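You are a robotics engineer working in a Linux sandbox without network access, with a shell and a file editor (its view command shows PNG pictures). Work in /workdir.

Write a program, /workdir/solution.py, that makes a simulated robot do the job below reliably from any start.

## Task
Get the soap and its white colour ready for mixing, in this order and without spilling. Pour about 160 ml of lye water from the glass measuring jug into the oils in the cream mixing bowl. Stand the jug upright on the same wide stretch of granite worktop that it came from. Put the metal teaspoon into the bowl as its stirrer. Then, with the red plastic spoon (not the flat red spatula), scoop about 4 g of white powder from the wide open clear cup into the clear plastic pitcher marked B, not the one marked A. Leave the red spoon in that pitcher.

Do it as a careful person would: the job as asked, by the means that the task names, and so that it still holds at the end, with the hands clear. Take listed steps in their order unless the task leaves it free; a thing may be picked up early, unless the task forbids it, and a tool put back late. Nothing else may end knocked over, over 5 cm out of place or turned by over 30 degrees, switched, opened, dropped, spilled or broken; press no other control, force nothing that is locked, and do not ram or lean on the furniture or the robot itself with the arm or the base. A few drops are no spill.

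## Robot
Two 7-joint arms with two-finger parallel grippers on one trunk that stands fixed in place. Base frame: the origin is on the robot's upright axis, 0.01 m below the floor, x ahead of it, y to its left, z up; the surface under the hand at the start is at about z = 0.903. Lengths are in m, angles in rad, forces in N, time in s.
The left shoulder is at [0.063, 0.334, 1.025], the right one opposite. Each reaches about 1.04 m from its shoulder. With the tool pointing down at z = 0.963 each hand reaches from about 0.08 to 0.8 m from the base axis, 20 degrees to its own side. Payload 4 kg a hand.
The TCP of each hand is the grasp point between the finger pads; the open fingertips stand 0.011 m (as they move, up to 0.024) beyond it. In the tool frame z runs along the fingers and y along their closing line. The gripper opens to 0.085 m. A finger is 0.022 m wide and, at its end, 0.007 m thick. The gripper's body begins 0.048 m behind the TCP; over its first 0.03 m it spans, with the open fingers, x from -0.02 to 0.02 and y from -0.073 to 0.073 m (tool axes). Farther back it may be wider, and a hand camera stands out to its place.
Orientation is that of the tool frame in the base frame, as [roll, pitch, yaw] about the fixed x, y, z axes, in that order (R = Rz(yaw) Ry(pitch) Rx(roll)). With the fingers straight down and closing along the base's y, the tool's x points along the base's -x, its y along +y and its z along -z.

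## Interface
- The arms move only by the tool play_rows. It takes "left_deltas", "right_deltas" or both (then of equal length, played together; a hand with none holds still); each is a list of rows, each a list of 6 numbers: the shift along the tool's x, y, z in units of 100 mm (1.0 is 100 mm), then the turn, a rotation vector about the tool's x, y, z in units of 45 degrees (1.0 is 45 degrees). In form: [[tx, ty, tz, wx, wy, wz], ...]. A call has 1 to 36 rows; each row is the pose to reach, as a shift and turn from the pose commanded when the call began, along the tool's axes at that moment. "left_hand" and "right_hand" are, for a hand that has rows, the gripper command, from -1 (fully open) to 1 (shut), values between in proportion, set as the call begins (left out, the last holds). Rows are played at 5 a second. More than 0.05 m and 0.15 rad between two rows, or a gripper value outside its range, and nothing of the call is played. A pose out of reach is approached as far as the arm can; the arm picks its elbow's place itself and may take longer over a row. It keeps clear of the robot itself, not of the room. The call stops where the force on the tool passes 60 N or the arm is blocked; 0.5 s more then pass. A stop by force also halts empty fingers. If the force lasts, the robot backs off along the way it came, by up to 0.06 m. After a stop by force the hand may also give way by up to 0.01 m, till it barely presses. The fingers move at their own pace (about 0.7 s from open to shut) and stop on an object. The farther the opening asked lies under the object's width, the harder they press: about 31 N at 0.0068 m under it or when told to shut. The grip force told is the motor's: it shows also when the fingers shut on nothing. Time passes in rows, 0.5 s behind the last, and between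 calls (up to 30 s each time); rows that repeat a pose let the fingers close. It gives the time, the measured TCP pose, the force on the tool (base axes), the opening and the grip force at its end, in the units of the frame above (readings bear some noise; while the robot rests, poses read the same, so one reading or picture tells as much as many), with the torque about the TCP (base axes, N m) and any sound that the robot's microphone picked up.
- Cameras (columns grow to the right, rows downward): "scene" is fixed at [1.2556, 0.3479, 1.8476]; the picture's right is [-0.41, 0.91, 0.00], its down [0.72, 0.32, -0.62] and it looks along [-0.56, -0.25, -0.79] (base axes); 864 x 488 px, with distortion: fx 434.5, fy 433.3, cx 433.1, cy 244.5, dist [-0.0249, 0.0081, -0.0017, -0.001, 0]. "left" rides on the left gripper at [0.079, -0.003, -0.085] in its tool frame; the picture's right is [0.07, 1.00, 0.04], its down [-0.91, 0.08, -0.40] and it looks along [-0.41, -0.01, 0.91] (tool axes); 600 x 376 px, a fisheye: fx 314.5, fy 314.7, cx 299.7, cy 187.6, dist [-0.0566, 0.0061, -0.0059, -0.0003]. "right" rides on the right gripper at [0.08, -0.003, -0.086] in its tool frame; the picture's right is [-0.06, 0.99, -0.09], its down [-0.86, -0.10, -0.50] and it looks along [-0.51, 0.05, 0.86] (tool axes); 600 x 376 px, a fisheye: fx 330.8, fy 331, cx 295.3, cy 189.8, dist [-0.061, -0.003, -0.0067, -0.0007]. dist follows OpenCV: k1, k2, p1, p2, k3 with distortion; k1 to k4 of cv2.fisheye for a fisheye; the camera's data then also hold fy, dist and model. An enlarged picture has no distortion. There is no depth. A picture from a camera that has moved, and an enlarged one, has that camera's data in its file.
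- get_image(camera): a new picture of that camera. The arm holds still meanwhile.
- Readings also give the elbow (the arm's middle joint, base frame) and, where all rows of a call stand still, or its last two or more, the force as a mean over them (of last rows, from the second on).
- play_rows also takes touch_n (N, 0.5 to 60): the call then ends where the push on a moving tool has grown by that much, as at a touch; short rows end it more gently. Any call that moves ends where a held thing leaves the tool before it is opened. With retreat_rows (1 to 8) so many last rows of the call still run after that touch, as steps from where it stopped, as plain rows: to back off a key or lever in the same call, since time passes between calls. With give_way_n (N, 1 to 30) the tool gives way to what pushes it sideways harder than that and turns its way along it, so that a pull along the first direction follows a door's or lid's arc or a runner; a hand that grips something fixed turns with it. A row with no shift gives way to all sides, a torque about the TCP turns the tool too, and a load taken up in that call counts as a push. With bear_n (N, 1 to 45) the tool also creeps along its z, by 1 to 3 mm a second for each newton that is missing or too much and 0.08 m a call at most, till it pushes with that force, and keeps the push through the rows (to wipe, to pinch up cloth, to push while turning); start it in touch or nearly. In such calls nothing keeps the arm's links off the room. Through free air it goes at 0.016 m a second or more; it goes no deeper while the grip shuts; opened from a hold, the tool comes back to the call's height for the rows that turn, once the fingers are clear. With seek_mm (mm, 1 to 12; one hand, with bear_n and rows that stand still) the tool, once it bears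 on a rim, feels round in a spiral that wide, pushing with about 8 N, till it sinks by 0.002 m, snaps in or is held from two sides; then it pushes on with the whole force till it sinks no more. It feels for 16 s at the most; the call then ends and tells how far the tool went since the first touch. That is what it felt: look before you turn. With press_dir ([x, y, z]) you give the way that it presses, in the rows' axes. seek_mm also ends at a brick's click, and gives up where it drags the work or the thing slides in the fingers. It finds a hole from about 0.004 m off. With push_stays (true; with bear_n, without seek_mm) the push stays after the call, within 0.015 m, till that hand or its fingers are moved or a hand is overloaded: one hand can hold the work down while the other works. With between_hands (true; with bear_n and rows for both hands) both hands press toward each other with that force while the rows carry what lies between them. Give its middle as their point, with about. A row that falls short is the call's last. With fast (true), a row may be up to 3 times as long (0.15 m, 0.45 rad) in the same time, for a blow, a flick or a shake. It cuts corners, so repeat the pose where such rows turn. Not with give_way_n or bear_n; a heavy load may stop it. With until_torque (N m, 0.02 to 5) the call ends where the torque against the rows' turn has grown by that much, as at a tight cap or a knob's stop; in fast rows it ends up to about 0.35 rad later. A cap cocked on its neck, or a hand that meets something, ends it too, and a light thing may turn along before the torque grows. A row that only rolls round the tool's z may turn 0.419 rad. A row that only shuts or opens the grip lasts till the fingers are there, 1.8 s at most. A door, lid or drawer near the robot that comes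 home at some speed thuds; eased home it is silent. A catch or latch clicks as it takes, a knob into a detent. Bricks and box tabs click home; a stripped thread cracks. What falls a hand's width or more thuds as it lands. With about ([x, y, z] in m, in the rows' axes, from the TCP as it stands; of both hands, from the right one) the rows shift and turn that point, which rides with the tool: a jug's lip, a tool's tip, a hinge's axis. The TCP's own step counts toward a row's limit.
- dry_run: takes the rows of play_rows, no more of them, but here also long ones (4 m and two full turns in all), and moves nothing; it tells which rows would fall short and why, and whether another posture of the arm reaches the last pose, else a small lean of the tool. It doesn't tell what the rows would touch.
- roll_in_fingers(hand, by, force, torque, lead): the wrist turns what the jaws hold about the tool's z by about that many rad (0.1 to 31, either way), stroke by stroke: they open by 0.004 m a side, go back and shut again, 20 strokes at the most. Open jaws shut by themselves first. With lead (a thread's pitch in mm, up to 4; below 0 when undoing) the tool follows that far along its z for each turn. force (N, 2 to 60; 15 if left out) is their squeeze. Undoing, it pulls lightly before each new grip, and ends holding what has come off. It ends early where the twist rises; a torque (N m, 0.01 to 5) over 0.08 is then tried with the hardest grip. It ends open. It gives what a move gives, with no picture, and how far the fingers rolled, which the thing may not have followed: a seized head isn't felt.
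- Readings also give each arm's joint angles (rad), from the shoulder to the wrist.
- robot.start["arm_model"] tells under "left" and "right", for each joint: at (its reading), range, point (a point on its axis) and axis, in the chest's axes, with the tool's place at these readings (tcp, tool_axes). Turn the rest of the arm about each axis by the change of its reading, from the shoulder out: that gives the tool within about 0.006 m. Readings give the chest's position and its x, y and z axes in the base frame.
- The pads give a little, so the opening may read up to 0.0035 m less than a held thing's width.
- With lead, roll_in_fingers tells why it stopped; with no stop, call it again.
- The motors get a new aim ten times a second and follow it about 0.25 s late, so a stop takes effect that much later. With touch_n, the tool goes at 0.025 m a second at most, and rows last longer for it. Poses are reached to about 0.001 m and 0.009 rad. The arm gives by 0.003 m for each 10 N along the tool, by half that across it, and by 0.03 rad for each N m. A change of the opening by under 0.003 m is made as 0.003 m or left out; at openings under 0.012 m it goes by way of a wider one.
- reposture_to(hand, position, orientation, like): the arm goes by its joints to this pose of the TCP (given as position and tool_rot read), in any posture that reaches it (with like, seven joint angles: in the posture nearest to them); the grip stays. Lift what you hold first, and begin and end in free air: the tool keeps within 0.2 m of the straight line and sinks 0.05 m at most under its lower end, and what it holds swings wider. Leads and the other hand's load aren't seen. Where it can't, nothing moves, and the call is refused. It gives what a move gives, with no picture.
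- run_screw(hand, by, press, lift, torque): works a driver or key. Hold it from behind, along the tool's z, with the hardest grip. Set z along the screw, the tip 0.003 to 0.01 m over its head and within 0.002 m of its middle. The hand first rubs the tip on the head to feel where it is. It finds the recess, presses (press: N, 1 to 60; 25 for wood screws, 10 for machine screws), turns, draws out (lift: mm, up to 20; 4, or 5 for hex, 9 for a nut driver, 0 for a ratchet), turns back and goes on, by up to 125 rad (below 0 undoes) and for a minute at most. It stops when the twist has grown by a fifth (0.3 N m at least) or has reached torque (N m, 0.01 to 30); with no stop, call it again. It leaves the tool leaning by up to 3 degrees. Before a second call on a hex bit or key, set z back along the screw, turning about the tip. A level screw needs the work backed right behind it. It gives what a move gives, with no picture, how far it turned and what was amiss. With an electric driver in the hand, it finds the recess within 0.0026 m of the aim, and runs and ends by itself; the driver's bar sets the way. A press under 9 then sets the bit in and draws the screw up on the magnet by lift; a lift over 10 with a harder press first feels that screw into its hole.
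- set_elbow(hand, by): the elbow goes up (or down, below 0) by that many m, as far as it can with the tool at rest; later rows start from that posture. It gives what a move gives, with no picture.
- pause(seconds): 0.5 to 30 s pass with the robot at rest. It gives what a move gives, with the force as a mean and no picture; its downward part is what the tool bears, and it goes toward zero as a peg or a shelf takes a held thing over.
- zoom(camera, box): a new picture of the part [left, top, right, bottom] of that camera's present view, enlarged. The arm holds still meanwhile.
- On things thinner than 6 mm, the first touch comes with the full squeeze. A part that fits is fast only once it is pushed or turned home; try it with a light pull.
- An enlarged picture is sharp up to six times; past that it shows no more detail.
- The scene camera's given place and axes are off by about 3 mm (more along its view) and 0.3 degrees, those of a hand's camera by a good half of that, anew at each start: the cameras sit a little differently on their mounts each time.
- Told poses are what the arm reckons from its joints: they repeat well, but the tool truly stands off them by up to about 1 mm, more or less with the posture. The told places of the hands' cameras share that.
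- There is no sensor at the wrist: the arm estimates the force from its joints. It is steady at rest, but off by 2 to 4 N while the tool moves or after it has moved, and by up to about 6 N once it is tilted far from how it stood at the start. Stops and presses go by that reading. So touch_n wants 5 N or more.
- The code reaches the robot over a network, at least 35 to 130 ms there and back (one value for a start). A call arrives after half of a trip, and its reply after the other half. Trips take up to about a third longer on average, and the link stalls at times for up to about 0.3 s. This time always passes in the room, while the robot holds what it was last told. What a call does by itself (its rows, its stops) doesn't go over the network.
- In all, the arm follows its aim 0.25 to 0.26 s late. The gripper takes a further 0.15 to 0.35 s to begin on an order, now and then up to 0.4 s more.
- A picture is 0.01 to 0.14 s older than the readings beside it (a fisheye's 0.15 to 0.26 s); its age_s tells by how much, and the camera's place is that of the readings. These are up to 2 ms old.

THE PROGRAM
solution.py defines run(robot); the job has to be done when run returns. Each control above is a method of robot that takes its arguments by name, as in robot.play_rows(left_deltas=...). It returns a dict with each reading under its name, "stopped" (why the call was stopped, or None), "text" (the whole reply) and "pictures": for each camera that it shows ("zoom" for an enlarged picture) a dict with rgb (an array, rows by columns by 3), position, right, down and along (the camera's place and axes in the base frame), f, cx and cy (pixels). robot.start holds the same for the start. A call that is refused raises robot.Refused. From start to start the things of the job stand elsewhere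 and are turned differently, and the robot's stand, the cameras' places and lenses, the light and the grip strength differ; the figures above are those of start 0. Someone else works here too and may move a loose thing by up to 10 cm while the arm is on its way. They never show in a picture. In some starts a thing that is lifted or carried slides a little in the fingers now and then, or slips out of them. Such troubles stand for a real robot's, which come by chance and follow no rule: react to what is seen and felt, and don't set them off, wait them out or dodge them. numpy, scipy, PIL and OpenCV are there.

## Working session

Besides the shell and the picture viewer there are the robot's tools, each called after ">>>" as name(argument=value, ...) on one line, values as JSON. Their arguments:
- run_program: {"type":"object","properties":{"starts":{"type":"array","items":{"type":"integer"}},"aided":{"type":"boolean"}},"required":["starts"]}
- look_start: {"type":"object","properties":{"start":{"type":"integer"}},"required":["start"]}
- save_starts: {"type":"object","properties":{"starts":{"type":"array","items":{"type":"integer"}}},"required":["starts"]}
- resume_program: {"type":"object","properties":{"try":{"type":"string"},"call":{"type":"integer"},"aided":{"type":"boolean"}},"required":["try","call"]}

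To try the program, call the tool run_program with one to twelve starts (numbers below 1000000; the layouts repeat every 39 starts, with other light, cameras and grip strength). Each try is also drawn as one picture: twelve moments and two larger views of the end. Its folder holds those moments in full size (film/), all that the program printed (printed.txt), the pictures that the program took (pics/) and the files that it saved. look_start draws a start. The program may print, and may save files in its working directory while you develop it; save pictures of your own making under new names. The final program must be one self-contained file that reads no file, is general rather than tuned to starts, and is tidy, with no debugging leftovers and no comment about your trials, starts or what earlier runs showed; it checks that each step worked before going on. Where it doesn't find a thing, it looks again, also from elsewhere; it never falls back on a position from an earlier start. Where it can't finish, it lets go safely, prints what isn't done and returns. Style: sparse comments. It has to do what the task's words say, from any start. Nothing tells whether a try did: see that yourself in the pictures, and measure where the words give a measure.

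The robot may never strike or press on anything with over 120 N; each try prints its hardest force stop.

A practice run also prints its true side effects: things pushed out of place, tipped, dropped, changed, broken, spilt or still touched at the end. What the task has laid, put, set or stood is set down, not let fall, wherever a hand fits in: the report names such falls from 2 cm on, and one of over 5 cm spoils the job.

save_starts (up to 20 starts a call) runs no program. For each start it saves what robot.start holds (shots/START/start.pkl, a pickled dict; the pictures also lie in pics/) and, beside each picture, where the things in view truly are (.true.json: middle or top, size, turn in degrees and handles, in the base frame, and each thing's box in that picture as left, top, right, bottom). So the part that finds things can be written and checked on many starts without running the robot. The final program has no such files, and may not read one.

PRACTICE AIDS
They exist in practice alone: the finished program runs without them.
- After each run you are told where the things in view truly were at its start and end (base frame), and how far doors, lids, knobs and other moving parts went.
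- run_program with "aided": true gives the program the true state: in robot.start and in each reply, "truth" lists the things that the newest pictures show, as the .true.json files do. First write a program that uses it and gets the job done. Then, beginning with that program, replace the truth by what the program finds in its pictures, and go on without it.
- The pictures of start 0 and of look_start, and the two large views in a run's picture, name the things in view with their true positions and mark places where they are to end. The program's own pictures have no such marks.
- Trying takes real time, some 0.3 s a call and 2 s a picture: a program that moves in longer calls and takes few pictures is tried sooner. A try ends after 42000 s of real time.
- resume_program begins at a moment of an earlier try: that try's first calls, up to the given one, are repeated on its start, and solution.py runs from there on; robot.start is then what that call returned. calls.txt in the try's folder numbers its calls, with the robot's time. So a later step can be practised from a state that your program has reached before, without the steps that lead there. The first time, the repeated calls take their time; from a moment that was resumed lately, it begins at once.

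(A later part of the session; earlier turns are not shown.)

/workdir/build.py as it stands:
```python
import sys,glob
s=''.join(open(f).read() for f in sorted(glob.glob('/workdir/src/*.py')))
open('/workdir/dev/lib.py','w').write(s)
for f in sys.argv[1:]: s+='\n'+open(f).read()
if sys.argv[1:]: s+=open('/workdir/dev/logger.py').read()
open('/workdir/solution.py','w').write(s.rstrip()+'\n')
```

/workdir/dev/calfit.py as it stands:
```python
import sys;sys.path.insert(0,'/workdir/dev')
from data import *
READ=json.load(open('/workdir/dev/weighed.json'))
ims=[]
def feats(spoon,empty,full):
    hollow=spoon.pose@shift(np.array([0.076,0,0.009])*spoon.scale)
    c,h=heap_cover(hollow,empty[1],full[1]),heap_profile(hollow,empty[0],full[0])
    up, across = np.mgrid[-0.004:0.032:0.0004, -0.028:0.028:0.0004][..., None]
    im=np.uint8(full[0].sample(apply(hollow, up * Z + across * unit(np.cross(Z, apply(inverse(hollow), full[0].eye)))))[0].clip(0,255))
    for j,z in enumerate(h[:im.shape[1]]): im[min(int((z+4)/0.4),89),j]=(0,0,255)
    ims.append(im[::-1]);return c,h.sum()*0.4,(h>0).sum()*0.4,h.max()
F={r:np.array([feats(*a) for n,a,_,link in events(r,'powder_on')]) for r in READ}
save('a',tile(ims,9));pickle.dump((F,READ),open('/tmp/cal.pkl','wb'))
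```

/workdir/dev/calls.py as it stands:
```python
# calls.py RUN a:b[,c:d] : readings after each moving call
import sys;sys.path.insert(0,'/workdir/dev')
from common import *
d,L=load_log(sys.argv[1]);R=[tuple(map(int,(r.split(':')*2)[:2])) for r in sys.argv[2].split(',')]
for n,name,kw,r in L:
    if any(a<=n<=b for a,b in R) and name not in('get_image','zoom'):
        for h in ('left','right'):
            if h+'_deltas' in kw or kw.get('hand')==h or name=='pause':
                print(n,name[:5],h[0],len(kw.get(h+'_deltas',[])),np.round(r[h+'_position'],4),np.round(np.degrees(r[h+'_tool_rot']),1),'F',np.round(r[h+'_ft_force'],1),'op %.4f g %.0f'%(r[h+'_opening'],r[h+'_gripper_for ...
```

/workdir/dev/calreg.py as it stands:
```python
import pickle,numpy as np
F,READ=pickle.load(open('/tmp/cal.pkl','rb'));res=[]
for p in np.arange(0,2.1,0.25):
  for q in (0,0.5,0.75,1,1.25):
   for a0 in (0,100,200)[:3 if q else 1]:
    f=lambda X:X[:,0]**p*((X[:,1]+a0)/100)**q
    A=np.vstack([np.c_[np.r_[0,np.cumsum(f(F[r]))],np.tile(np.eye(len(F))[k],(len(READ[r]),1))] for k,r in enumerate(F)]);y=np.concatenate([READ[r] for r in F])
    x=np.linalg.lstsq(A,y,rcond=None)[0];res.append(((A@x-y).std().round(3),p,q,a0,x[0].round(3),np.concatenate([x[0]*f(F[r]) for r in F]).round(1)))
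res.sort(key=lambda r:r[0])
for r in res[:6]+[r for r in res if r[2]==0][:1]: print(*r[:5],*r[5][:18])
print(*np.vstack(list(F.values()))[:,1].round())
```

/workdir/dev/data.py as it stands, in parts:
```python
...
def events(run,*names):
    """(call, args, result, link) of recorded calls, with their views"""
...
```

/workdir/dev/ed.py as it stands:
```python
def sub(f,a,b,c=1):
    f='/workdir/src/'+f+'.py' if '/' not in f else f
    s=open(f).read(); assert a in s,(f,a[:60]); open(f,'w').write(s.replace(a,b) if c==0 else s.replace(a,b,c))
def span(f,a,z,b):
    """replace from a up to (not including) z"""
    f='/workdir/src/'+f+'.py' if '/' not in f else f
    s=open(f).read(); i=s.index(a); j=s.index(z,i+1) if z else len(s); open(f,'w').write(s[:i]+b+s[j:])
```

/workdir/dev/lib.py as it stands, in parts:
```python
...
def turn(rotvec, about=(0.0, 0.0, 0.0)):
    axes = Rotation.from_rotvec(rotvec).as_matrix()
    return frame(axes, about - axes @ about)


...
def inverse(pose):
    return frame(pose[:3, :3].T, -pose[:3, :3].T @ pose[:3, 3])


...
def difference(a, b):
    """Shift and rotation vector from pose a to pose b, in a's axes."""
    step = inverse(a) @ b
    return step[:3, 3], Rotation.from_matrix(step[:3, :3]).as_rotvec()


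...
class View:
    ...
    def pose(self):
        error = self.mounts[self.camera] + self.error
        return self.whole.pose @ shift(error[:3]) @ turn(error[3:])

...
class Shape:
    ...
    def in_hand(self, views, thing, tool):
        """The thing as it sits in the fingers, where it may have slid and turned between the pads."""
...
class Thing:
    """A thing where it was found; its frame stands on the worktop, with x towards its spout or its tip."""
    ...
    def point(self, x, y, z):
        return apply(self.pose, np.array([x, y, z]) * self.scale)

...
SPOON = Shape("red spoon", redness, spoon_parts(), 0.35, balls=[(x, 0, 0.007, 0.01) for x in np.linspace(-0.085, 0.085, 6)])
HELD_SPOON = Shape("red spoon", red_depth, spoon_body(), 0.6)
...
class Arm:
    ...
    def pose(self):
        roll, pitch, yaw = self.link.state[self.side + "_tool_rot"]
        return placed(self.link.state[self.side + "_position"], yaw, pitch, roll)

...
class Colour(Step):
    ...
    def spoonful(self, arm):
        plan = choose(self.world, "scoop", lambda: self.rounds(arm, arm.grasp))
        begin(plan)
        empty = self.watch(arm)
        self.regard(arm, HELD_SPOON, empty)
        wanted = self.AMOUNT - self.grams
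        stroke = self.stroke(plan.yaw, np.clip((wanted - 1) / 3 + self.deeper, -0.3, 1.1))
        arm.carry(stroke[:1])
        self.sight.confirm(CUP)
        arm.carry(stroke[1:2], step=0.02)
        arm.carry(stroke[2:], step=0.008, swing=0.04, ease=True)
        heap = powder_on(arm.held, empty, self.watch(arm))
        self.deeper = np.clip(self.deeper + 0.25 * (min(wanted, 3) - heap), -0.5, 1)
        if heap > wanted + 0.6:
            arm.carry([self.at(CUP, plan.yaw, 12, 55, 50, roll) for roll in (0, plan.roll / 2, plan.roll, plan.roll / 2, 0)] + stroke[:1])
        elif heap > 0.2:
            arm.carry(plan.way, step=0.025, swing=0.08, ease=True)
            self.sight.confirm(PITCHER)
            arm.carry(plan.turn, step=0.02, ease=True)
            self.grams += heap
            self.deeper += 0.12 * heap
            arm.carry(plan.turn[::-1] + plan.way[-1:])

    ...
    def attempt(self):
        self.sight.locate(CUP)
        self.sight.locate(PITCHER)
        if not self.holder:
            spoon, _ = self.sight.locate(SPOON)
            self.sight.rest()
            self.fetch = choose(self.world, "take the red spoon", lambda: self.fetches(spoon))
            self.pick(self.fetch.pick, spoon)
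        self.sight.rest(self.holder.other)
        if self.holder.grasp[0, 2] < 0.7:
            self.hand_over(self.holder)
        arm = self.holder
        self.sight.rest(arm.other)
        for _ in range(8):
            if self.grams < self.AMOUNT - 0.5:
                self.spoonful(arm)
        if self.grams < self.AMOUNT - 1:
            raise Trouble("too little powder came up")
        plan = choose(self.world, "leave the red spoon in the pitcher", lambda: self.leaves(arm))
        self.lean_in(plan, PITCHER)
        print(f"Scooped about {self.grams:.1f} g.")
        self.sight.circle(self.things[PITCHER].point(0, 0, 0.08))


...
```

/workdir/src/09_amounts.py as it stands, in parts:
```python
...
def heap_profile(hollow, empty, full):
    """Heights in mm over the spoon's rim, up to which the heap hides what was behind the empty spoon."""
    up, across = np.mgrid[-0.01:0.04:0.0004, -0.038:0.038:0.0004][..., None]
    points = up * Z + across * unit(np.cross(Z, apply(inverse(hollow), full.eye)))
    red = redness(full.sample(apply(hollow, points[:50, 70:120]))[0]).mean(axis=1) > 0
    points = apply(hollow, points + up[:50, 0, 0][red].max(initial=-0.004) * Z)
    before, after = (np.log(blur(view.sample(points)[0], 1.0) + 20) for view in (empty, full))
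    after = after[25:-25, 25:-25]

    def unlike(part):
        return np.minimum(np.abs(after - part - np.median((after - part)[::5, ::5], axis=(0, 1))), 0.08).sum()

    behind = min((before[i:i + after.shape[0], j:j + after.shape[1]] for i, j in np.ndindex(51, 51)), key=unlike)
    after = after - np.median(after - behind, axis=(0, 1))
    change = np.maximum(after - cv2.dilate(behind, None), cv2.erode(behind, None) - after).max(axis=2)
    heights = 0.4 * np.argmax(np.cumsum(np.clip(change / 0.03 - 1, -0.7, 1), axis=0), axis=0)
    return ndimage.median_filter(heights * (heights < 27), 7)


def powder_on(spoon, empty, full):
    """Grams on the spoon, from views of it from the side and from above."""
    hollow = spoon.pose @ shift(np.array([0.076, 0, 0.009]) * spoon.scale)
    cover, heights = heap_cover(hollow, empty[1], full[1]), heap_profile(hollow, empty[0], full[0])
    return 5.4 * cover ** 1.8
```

View /workdir/v/a.png

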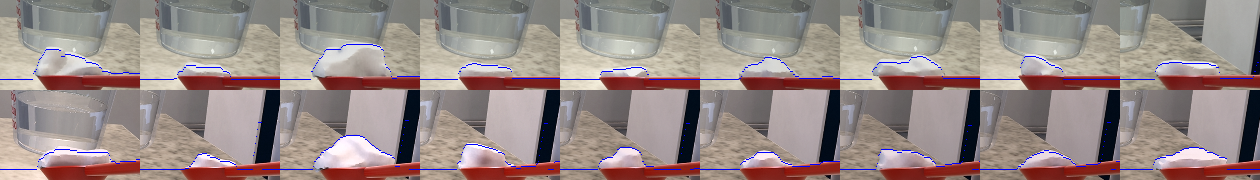

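```bash
cd /workdir && export OPENBLAS_NUM_THREADS=1 && PYTHONPATH=dev:$PYTHONPATH python3 - <<'E'
from ed import *
sub('09_amounts','''    heights = 0.4 * np.argmax(np.cumsum(np.clip(change / 0.03 - 1, -0.7, 1), axis=0), axis=0)
    return ndimage.median_filter(heights * (heights < 27), 7)''','''    change *= after.min(axis=2) > np.log(90)
    heights = 0.4 * np.argmax(np.cumsum(np.clip(change / 0.03 - 1, -0.7, 1), axis=0), axis=0)
    return ndimage.median_filter(heights * (heights < 27), 19)''')
E
python3 build.py && python3 dev/calfit.py && python3 dev/calreg.py
```

```text
0.492 0.5 1 0 1.201 2.9 0.8 4.1 0.8 0.6 1.3 1.9 0.8 1.5 2.4 0.5 3.4 1.3 0.7 0.8 1.4 1.0 1.8
0.494 0.25 1.25 0 0.854 2.9 0.7 4.3 0.8 0.5 1.2 1.9 0.8 1.4 2.4 0.5 3.4 1.4 0.8 0.8 1.4 1.0 1.7
0.495 1.0 0.75 0 1.949 3.2 0.8 4.3 0.7 0.6 1.3 1.8 0.7 1.6 2.7 0.6 3.6 1.0 0.5 0.8 1.3 0.9 1.9
0.498 0.75 0.75 0 1.683 3.0 0.9 3.9 0.8 0.6 1.4 1.9 0.8 1.6 2.5 0.6 3.3 1.2 0.6 0.9 1.3 1.0 1.8
0.498 0.75 1 0 1.389 3.2 0.7 4.5 0.7 0.5 1.2 1.8 0.7 1.5 2.6 0.5 3.7 1.1 0.6 0.8 1.3 0.9 1.8
0.5 1.25 0.5 0 2.726 3.2 0.9 4.1 0.6 0.6 1.4 1.8 0.6 1.6 2.8 0.6 3.6 1.0 0.5 0.8 1.2 0.9 1.9
0.534 1.75 0 0 5.28 3.2 1.1 3.6 0.6 0.8 1.5 1.8 0.6 1.8 2.9 0.8 3.5 0.8 0.4 0.9 1.2 0.9 2.1
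281.0 99.0 382.0 122.0 78.0 152.0 210.0 124.0 170.0 240.0 78.0 314.0 178.0 126.0 117.0 172.0 134.0 194.0
```

```bash
cd /workdir && for r in 028_start1001 028_start3926; do grep -h depth runs/$r/out.txt | awk '{printf "%s ",$NF}'; echo; done; grep -h "powder_on\|Scooped" runs/02[2-7]*/out.txt; cat runs/025_start2032/out.txt | head -60
```

```text
0.41 0.12 0.92 0.27 0.29 0.71 0.79 0.52 1.10 
0.41 0.11 0.90 0.24 0.27 0.67 0.72 0.43 1.10 
  #74 t126 powder_on 5.14 (0.0s)
  #100 t162 powder_on 3.83 (0.0s)
  #79 t149 powder_on 4.39 (0.0s)
Scooped about 4.4 g.
  #61 t121 powder_on 3.43 (0.0s)
  #96 t176 powder_on 1.10 (0.0s)
  #61 t122 powder_on 3.56 (0.0s)
  #96 t177 powder_on 0.78 (0.0s)
  #4 t17 choose take the teaspoon: merit 0.90 share 1.0 left (1.2s)
   [stopped] 10 play_rows stopped in row 14 (left hand): the force on the tool changed by as much as was asked; the commanded pose now lies on the row's line, as far along as t
  #12 t34 take left opening 0.0073 z 0.0268 (0.0s)
  #13 t36 choose put the teaspoon into the bowl: merit 0.97 share 1.0 left (0.1s)
   [stopped] 17 play_rows stopped in row 13 (left hand): the force on the tool changed by as much as was asked; the commanded pose now lies on the row's line, as far along as t
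  #27 t59 choose take the red spoon: merit 0.60 share 1.0  (5.0s)
   [stopped] 32 play_rows stopped in row 12 (right hand): the force on the tool changed by as much as was asked; the commanded pose now lies on the row's line, as far along as 
  #34 t80 take right opening 0.0079 z 0.0250 (0.0s)
  #35 t83 choose offer the red spoon: merit 0.90 share 1.0 right (0.1s)
  #38 t94 choose take over the red spoon: merit 0.56 share 1.0 left (0.0s)
  #44 t97 in_hand red spoon score 0.76 d [-4.7 -2.1 -4.2] mm w [-1.3  1.9 -0. ] deg (0.1s)
  #46 t102 take left opening 0.0040 z 0.2543 (0.0s)
  #50 t113 choose scoop: merit 0.69 share 1.0 left (1.5s)
  #53 t121 choose look at the red spoon: merit 0.95 share 1.0 right (0.0s)
  #63 t131 in_hand red spoon score 0.90 d [ 0.3 -0.4  0.2] mm w [ 1.1 -0.3  0.2] deg (0.1s)
  #69 t141 choose look at the red spoon: merit 0.95 share 1.0 right (0.0s)
  #79 t149 powder_on 4.39 (0.0s)
  #82 t163 choose leave the red spoon in the pitcher: merit 0.98 share 1.0 left (0.1s)
   [stopped] 85 play_rows stopped in row 10 (left hand): the force on the tool changed by as much as was asked; the commanded pose now lies on the row's line, as far along as t
Scooped about 4.4 g.
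```

```bash
cd /workdir && export OPENBLAS_NUM_THREADS=1 && PYTHONPATH=dev:$PYTHONPATH python3 - <<'E'
from ed import *
sub('09_amounts','''    return 5.4 * cover ** 1.8
''','''    by_cover = 5.3 * cover ** 1.75
    return np.clip(1.95 * cover * (heights.sum() * 0.004) ** 0.75, 0.72 * by_cover, 1.35 * by_cover)
''')
sub('12_job','''np.clip((wanted - 1) / 3 + self.deeper, -0.3, 1.1)''','''np.clip((wanted - 1.6) / 3.2 + self.deeper, -0.3, 1.1)''')
sub('12_job','''0.25 * (min(wanted, 3) - heap), -0.5, 1)
        if heap > wanted + 0.6:''','''0.15 * (wanted - heap), -0.6, 1.2)
        if heap > wanted + 0.55:''')
sub('12_job','self.deeper += 0.12 * heap','self.deeper += 0.1 * heap')
sub('12_job','self.AMOUNT - 0.5:','self.AMOUNT - 0.45:')
E
python3 build.py
cat dev/cpics.py; python3 dev/calls.py 025_start2032 17:28 | cut -c1-120;  python3 dev/calls.py 025_start2032 85:99 | cut -c1-120; for r in 022_start39 022_start41 025_start1017 023_start46 024_start39 024_start41; do echo $r; grep -n "teaspoon into\|take the red\|leave" runs/$r/out.txt | cut -c1-100; done
```

```text
# pictures by CALL number: cpics.py RUN a:b[,c:d] cols width [pat]
import sys;sys.path.insert(0,'/workdir/dev')
from common import *
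def call_pics(run):
    d,L=load_log(run)
    fs=[f for f in sorted(glob.glob(d+'/pics/*.png'),key=lambda f:int(os.path.basename(f).split('_')[0])) if '/000_' not in f]
    return [(n,name,kw['camera'],fs.pop(0)) for n,name,kw,r in L if name in ('get_image','zoom') and fs]
if __name__=='__main__':
    cols=int(sys.argv[3]);w=int(sys.argv[4]);pat=sys.argv[5] if len(sys.argv)>5 else '';ims=[]
    for run,rs in zip(sys.argv[1].split('+'),sys.argv[2].split('+')):
        R=[tuple(map(int,(r.split(':')*2)[:2])) for r in rs.split(',')]
        for n,name,c,f in call_pics(run):
            if any(a<=n<=b for a,b in R) and pat in name+c:
                im=load_pic(f)['rgb'];s=w/max(im.shape[:2]);im=cv2.resize(im,None,fx=s,fy=s,interpolation=cv2.INTER_AREA)
                cv2.putText(im,'%d %s'%(n,c),(3,14),0,0.45,(255,255,0),1);ims.append(im)
    save('a',tile(pad(ims),cols));print(len(ims))
17 play_ l 14 [ 0.6522 -0.054   0.9728] [179.9 -36.8 -29.8] F [-2.1 -0.1 -1.5] op 0.0073 g 81 stopped in row 13  
18 play_ l 6 [ 0.6537 -0.0541  0.9727] [-179.5  -37.   -30.6] F [-2.1  0.  -1.3] op 0.0182 g 0  
19 play_ l 7 [ 0.6117 -0.03    1.0365] [-179.5  -37.   -30.6] F [-1.9 -0.2 -2.1] op 0.0182 g 0  
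20 repos l 0 [0.5075 0.3263 1.1805] [172.2 -27.4   2.6] F [-1.8 -1.6 -0.9] op 0.0182 g 0  
21 repos l 0 [0.2494 0.3701 1.2758] [156.  -27.2  21.1] F [-2.8  0.6 -1.4] op 0.0182 g 0  
28 play_ r 6 [ 0.2364 -0.3736  1.2756] [-163.5  -20.5  -24. ] F [-0.4 -1.4 -1.6] op 0.0175 g 0  
85 play_ l 14 [0.6435 0.251  1.0512] [148.1   0.7  30.9] F [-2.  -1.   1.2] op 0.0040 g 77 stopped in row 10  
86 play_ l 6 [0.6435 0.251  1.0512] [148.1   0.7  30.9] F [-1.9 -0.5  0.9] op 0.0182 g 0  
87 play_ l 7 [0.6223 0.2872 1.1199] [148.1   0.6  30.9] F [-2.8  0.7  0. ] op 0.0182 g 0  
88 repos l 0 [0.4448 0.3749 1.2393] [151.2 -14.2  26.4] F [-1.4  0.9 -0.5] op 0.0182 g 0  
89 repos l 0 [0.2495 0.3703 1.276 ] [155.9 -27.2  21.2] F [-2.4  0.2  0.4] op 0.0182 g 0  
022_start39
28:  #211 t262 choose put the teaspoon into the bowl: merit 0.96 share 1.0 right (0.0s)
33:  #289 t366 choose take the red spoon: merit 0.02 share 1.0  (2.5s)
65:Not done: scoop 4 g of white powder into pitcher B and leave the red spoon in it.
022_start41
52:  #360 t506 choose put the teaspoon into the bowl: merit 0.93 share 1.0 left (0.0s)
57:  #434 t602 choose take the red spoon: merit 0.53 share 1.0  (2.8s)
89:Not done: scoop 4 g of white powder into pitcher B and leave the red spoon in it.
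025_start1017
4:  #12 t32 choose put the teaspoon into the bowl: merit 0.97 share 1.0 left (0.1s)
6:  #26 t55 choose take the red spoon: merit 0.61 share 1.0  (3.1s)
23:Trouble: there is no way to leave the red spoon in the pitcher.
24:Trouble: there is no way to leave the red spoon in the pitcher.
023_start46
024_start39
024_start41
```

```bash
cd /workdir && export OPENBLAS_NUM_THREADS=1 && python3 dev/cpics.py 022_start39+022_start41 222:246+370:392 4 400 zoom
```

```text
10
```

View /workdir/v/a.png

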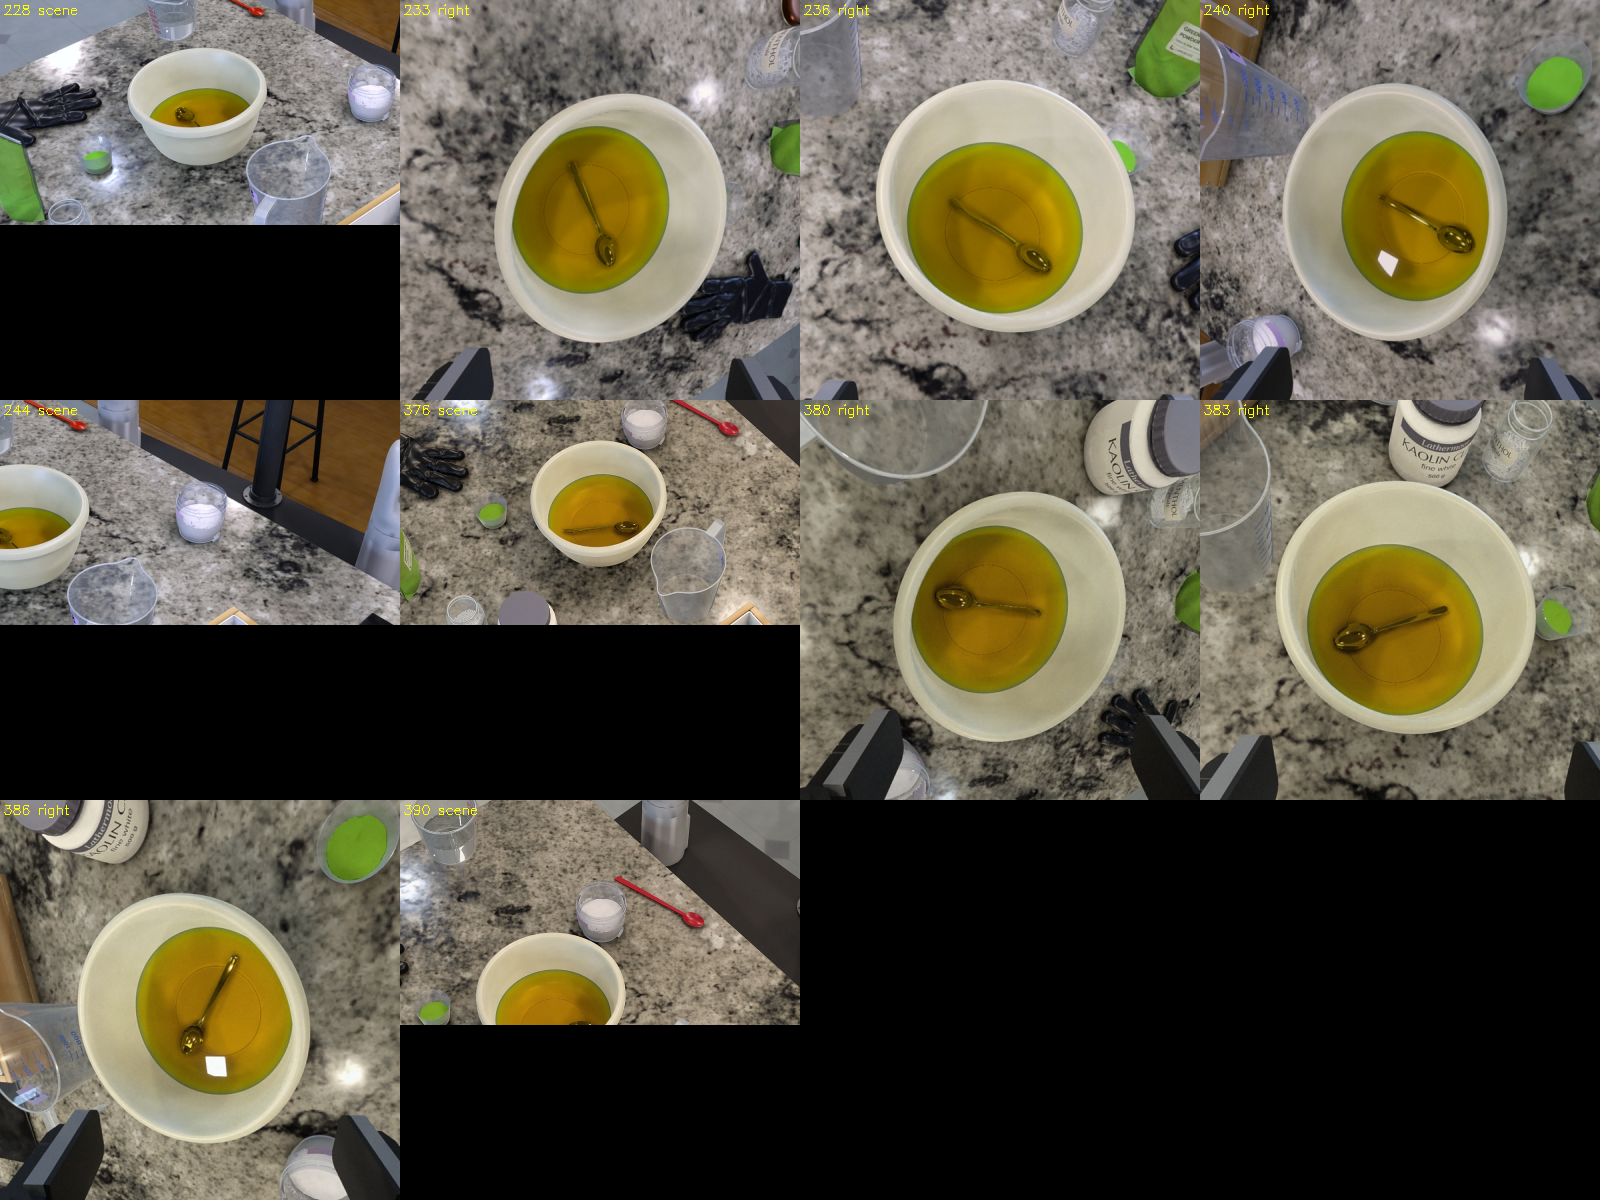

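```bash
cd /workdir && export OPENBLAS_NUM_THREADS=1 && cat > /tmp/h.py <<'E'
import sys;sys.path.insert(0,'/workdir/dev')
from data import *
for r in ('028_start1001','028_start3926'):
  E=list(events(r,'in_hand'))
  for k,(n,(spoon,empty,full),_,link) in enumerate(events(r,'powder_on')):
    tool=E[k+1][1][3]
    a=HELD_SPOON.in_hand(empty,spoon,tool)
    f=HELD_SPOON.in_hand(empty,Thing(SPOON,tool@turn(np.pi*Z)@inverse(tool)@spoon.pose,spoon.scale,1),tool)
    b=HELD_SPOON.in_hand(full,spoon,tool)
    c=HELD_SPOON.in_hand(full[:1],spoon,tool)
    print(r,n,'%.2f flipped %.2f'%(a.score,f.score),np.round(np.degrees(difference(tool@turn(np.pi*Z)@inverse(tool)@spoon.pose,f.pose)[1]),1),'full %.2f'%b.score,((b.point(0.076,0,0)-spoon.point(0.076,0,0))@spoon.pose[:3,:3]*1000).round(1),'own',((c.point(0.076,0,0)-spoon.point(0.076,0,0))@spoon.pose[:3,:3]*1000).round(1))
E
python3 /tmp/h.py; cat dev/plantest.py dev/carve.py
```

```text
028_start1001 61 0.90 flipped 0.89 [ 0.7 -0.1  0.2] full 0.72 [-0.5 -0.2  0.3] own [ 0.2 -2.   0.2]
028_start1001 91 0.90 flipped 0.90 [-1.2  0.1  0.8] full 0.80 [-0.8 -0.6  0.1] own [ 0.  -2.2 -0.1]
028_start1001 121 0.90 flipped 0.90 [-1.5  0.1  0.7] full 0.69 [-1.  -0.5 -0.1] own [ 0.3 -2.5 -0.1]
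028_start1001 151 0.90 flipped 0.89 [0.1 0.6 0.7] full 0.81 [-1.8 -1.2  0.1] own [ 0.1 -2.5 -0.1]
028_start1001 181 0.91 flipped 0.89 [-0.5  0.1  1.1] full 0.86 [-0.5 -0.3 -0. ] own [-0.2 -3.2 -0.3]
028_start1001 209 0.91 flipped 0.89 [-0.7 -0.2  0.7] full 0.78 [-0.5 -0.3 -0.3] own [ 0.2 -3.1 -0.5]
028_start1001 238 0.90 flipped 0.90 [-1.3  0.3  0.9] full 0.78 [-0.7 -0.9  0.1] own [ 0.4 -1.4  0.1]
028_start1001 266 0.90 flipped 0.90 [-1.   0.3  0.5] full 0.84 [-0.  -0.1 -0. ] own [ 0.  -3.3  0.1]
028_start1001 297 0.90 flipped 0.89 [ 0.1 -0.   0.9] full 0.75 [-0.2 -0.1  0.1] own [ 0.2 -3.1  0.2]
028_start3926 61 0.87 flipped 0.87 [1.8 0.1 1.3] full 0.69 [-1.   0.4  0.5] own [ 0.1 -3.2  0.2]
028_start3926 96 0.86 flipped 0.86 [ 0.7  0.6 -0.4] full 0.82 [-0. -0.  0.] own [ 0.1 -5.  -0.2]
028_start3926 132 0.87 flipped 0.85 [1.8 0.1 2. ] full 0.66 [-0.7 -0.2 -0.3] own [-0.  -3.2 -0.6]
028_start3926 166 0.86 flipped 0.86 [1.2 0.1 2. ] full 0.76 [-0.3 -0.1 -0. ] own [ 0.2 -2.9 -0.4]
028_start3926 201 0.86 flipped 0.85 [0.4 0.4 1.5] full 0.79 [-0. -0. -0.] own [-0.1 -2.8 -0.4]
028_start3926 235 0.87 flipped 0.86 [0.6 0.3 0.3] full 0.78 [ 0.  0. -0.] own [-0.  -3.2 -0.1]
028_start3926 270 0.86 flipped 0.85 [0.5 0.2 1.4] full 0.74 [-0.2 -0.2 -0.2] own [ 0.3 -3.6 -0.3]
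028_start3926 304 0.86 flipped 0.85 [1.  0.7 1.9] full 0.78 [-0.2  0.3 -0. ] own [-0.1 -3.4 -0.1]
028_start3926 339 0.86 flipped 0.85 [-1.8  0.2  2. ] full 0.71 [0. 0. 0.] own [ 0.2 -3.5 -0.4]
# offline planning on true layouts
import sys;sys.path.insert(0,'/workdir/dev')
from data import *
from fake import Fake
from multiprocessing import Pool
cv2.setNumThreads(1)
def setup(n):
    f=Fake(n);link=Link(f);W=link.world;T={}
    for c in ['scene','left','right']:
        for t in json.load(open(f'/workdir/shots/{n}/pics/000_{c}.true.json'))['things']:
            if not (t['name']=='plastic pitcher' and t['centre'][1]>0.42): T.setdefault(t['name'],t)
    top=W.top=T['mixing bowl']['foot_top_z'][0];s=T['mixing bowl']['size'][0]/0.235
    W.things.update({sh:Thing(sh,tpose(T,nm,top,dx*s),s,1) for sh,nm,dx in NAMES if nm in T})
    if os.path.exists(f'/workdir/cache/h{n}.npy'): H=np.load(f'/workdir/cache/h{n}.npy');tag='*'
    else:
        H=np.zeros(ROOM.shape,np.float32);tag=' '
        if 'wooden soap mould' in T:
            p=apply(inverse(tpose(T,'wooden soap mould',top)),ROOM.at(top));H[(abs(p[...,0])<0.145)&(abs(p[...,1])<0.06)]=0.13
    W.furnish(H);S=Sight(link);S.rest();return S,tag
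def one(n):
    S,tag=setup(n);W=S.world;out='%2d%s'%(n,tag);D=np.degrees
    def tr(f):
        t=time.time()
        try: r=f()
        except (Trouble,KeyError) as e: r='XXXX '+(str(e)[:40] if isinstance(e,Trouble) else 'unseen')
        return ' | %s%s %.0fs'%(r,'' if W.share==1 else ' SHARE%.1f'%W.share,time.time()-t)
    def a():
        p=choose(W,'pour',lambda:Lye(S).plans(W.things[JUG],59));g=inverse(W.things[JUG].pose)@p.route[1]
        return '%s %.2f yaw%4.0f lean%3.0f cam%2.0f'%(p.arm.side[0],p.merit,D(wrap(p.yaw)),D(np.arcsin(g[0,2])),g[0,0])
    def b():
        st=Stirrer(S);p=choose(W,'tea',lambda:st.fetches(W.things[TEASPOON]));q=st.puts(p.arm,W.things[TEASPOON],p.grasp)[0]
        return '%s %.2f w%.2f put %.2f'%(p.arm.side[0],p.merit,p.weight,q.merit)
    def c():
        st=Colour(S);p=choose(W,'red',lambda:st.fetches(W.things[SPOON]));t=p.pick.arm.other;t.thing=W.things[SPOON];t.grasp=st.end_grasp(p.side);l=st.leaves(t)
        return '%s %.2f w%.2f round %.2f leave %.2f'%(p.pick.arm.side[0],p.pick.merit,p.pick.weight,p.merit/p.pick.merit,l[0].merit if l else -1)
    for k in sys.argv[1]: out+=tr({'a':a,'b':b,'c':c}[k])
    return out
if __name__=='__main__':
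    with Pool(2) as p:
        for o in p.imap(one,[int(x) for x in sys.argv[2:]] or range(39)): print(o,flush=True)
import sys;sys.path.insert(0,'/workdir/dev')
from data import *
from multiprocessing import Pool
cv2.setNumThreads(1)
def mosaic(V,top):
    g=ROOM;S=[v.sample(g.at(top+0.03),False) for v in V]
    W=np.array([(s[1]>0)*np.exp(-60*np.linalg.norm(g.xy-v.eye[:2],axis=2))*(1e-6 if v.camera=='scene' else 1) for s,v in zip(S,V)])
    return up((np.array([s[0] for s in S])*W[...,None]).sum(0)/(W.sum(0)[...,None]+1e-60))
def colour(H): return up(cv2.applyColorMap(np.uint8(H/0.26*255),cv2.COLORMAP_TURBO)[...,::-1])
def one(r):
    link,V,T,top=ready(r);W=link.world;s=T['mixing bowl']['size'][0]/0.235
    W.things={sh:Thing(sh,tpose(T,n,top,dx*s),s,1) for sh,n,dx in NAMES}
    W.heights=carve(V,top,W.things.values());np.save('/workdir/cache/h%d.npy'%(int(r.split('start')[1])%39),W.heights)
    return [cv2.resize(i,None,fx=0.6,fy=0.6,interpolation=cv2.INTER_AREA) for i in (mosaic(V,top),colour(W.heights))]
if __name__=='__main__':
    with Pool(2) as p: save('a',tile(sum(p.map(one,sys.argv[1:] or SURV),[]),6))
```

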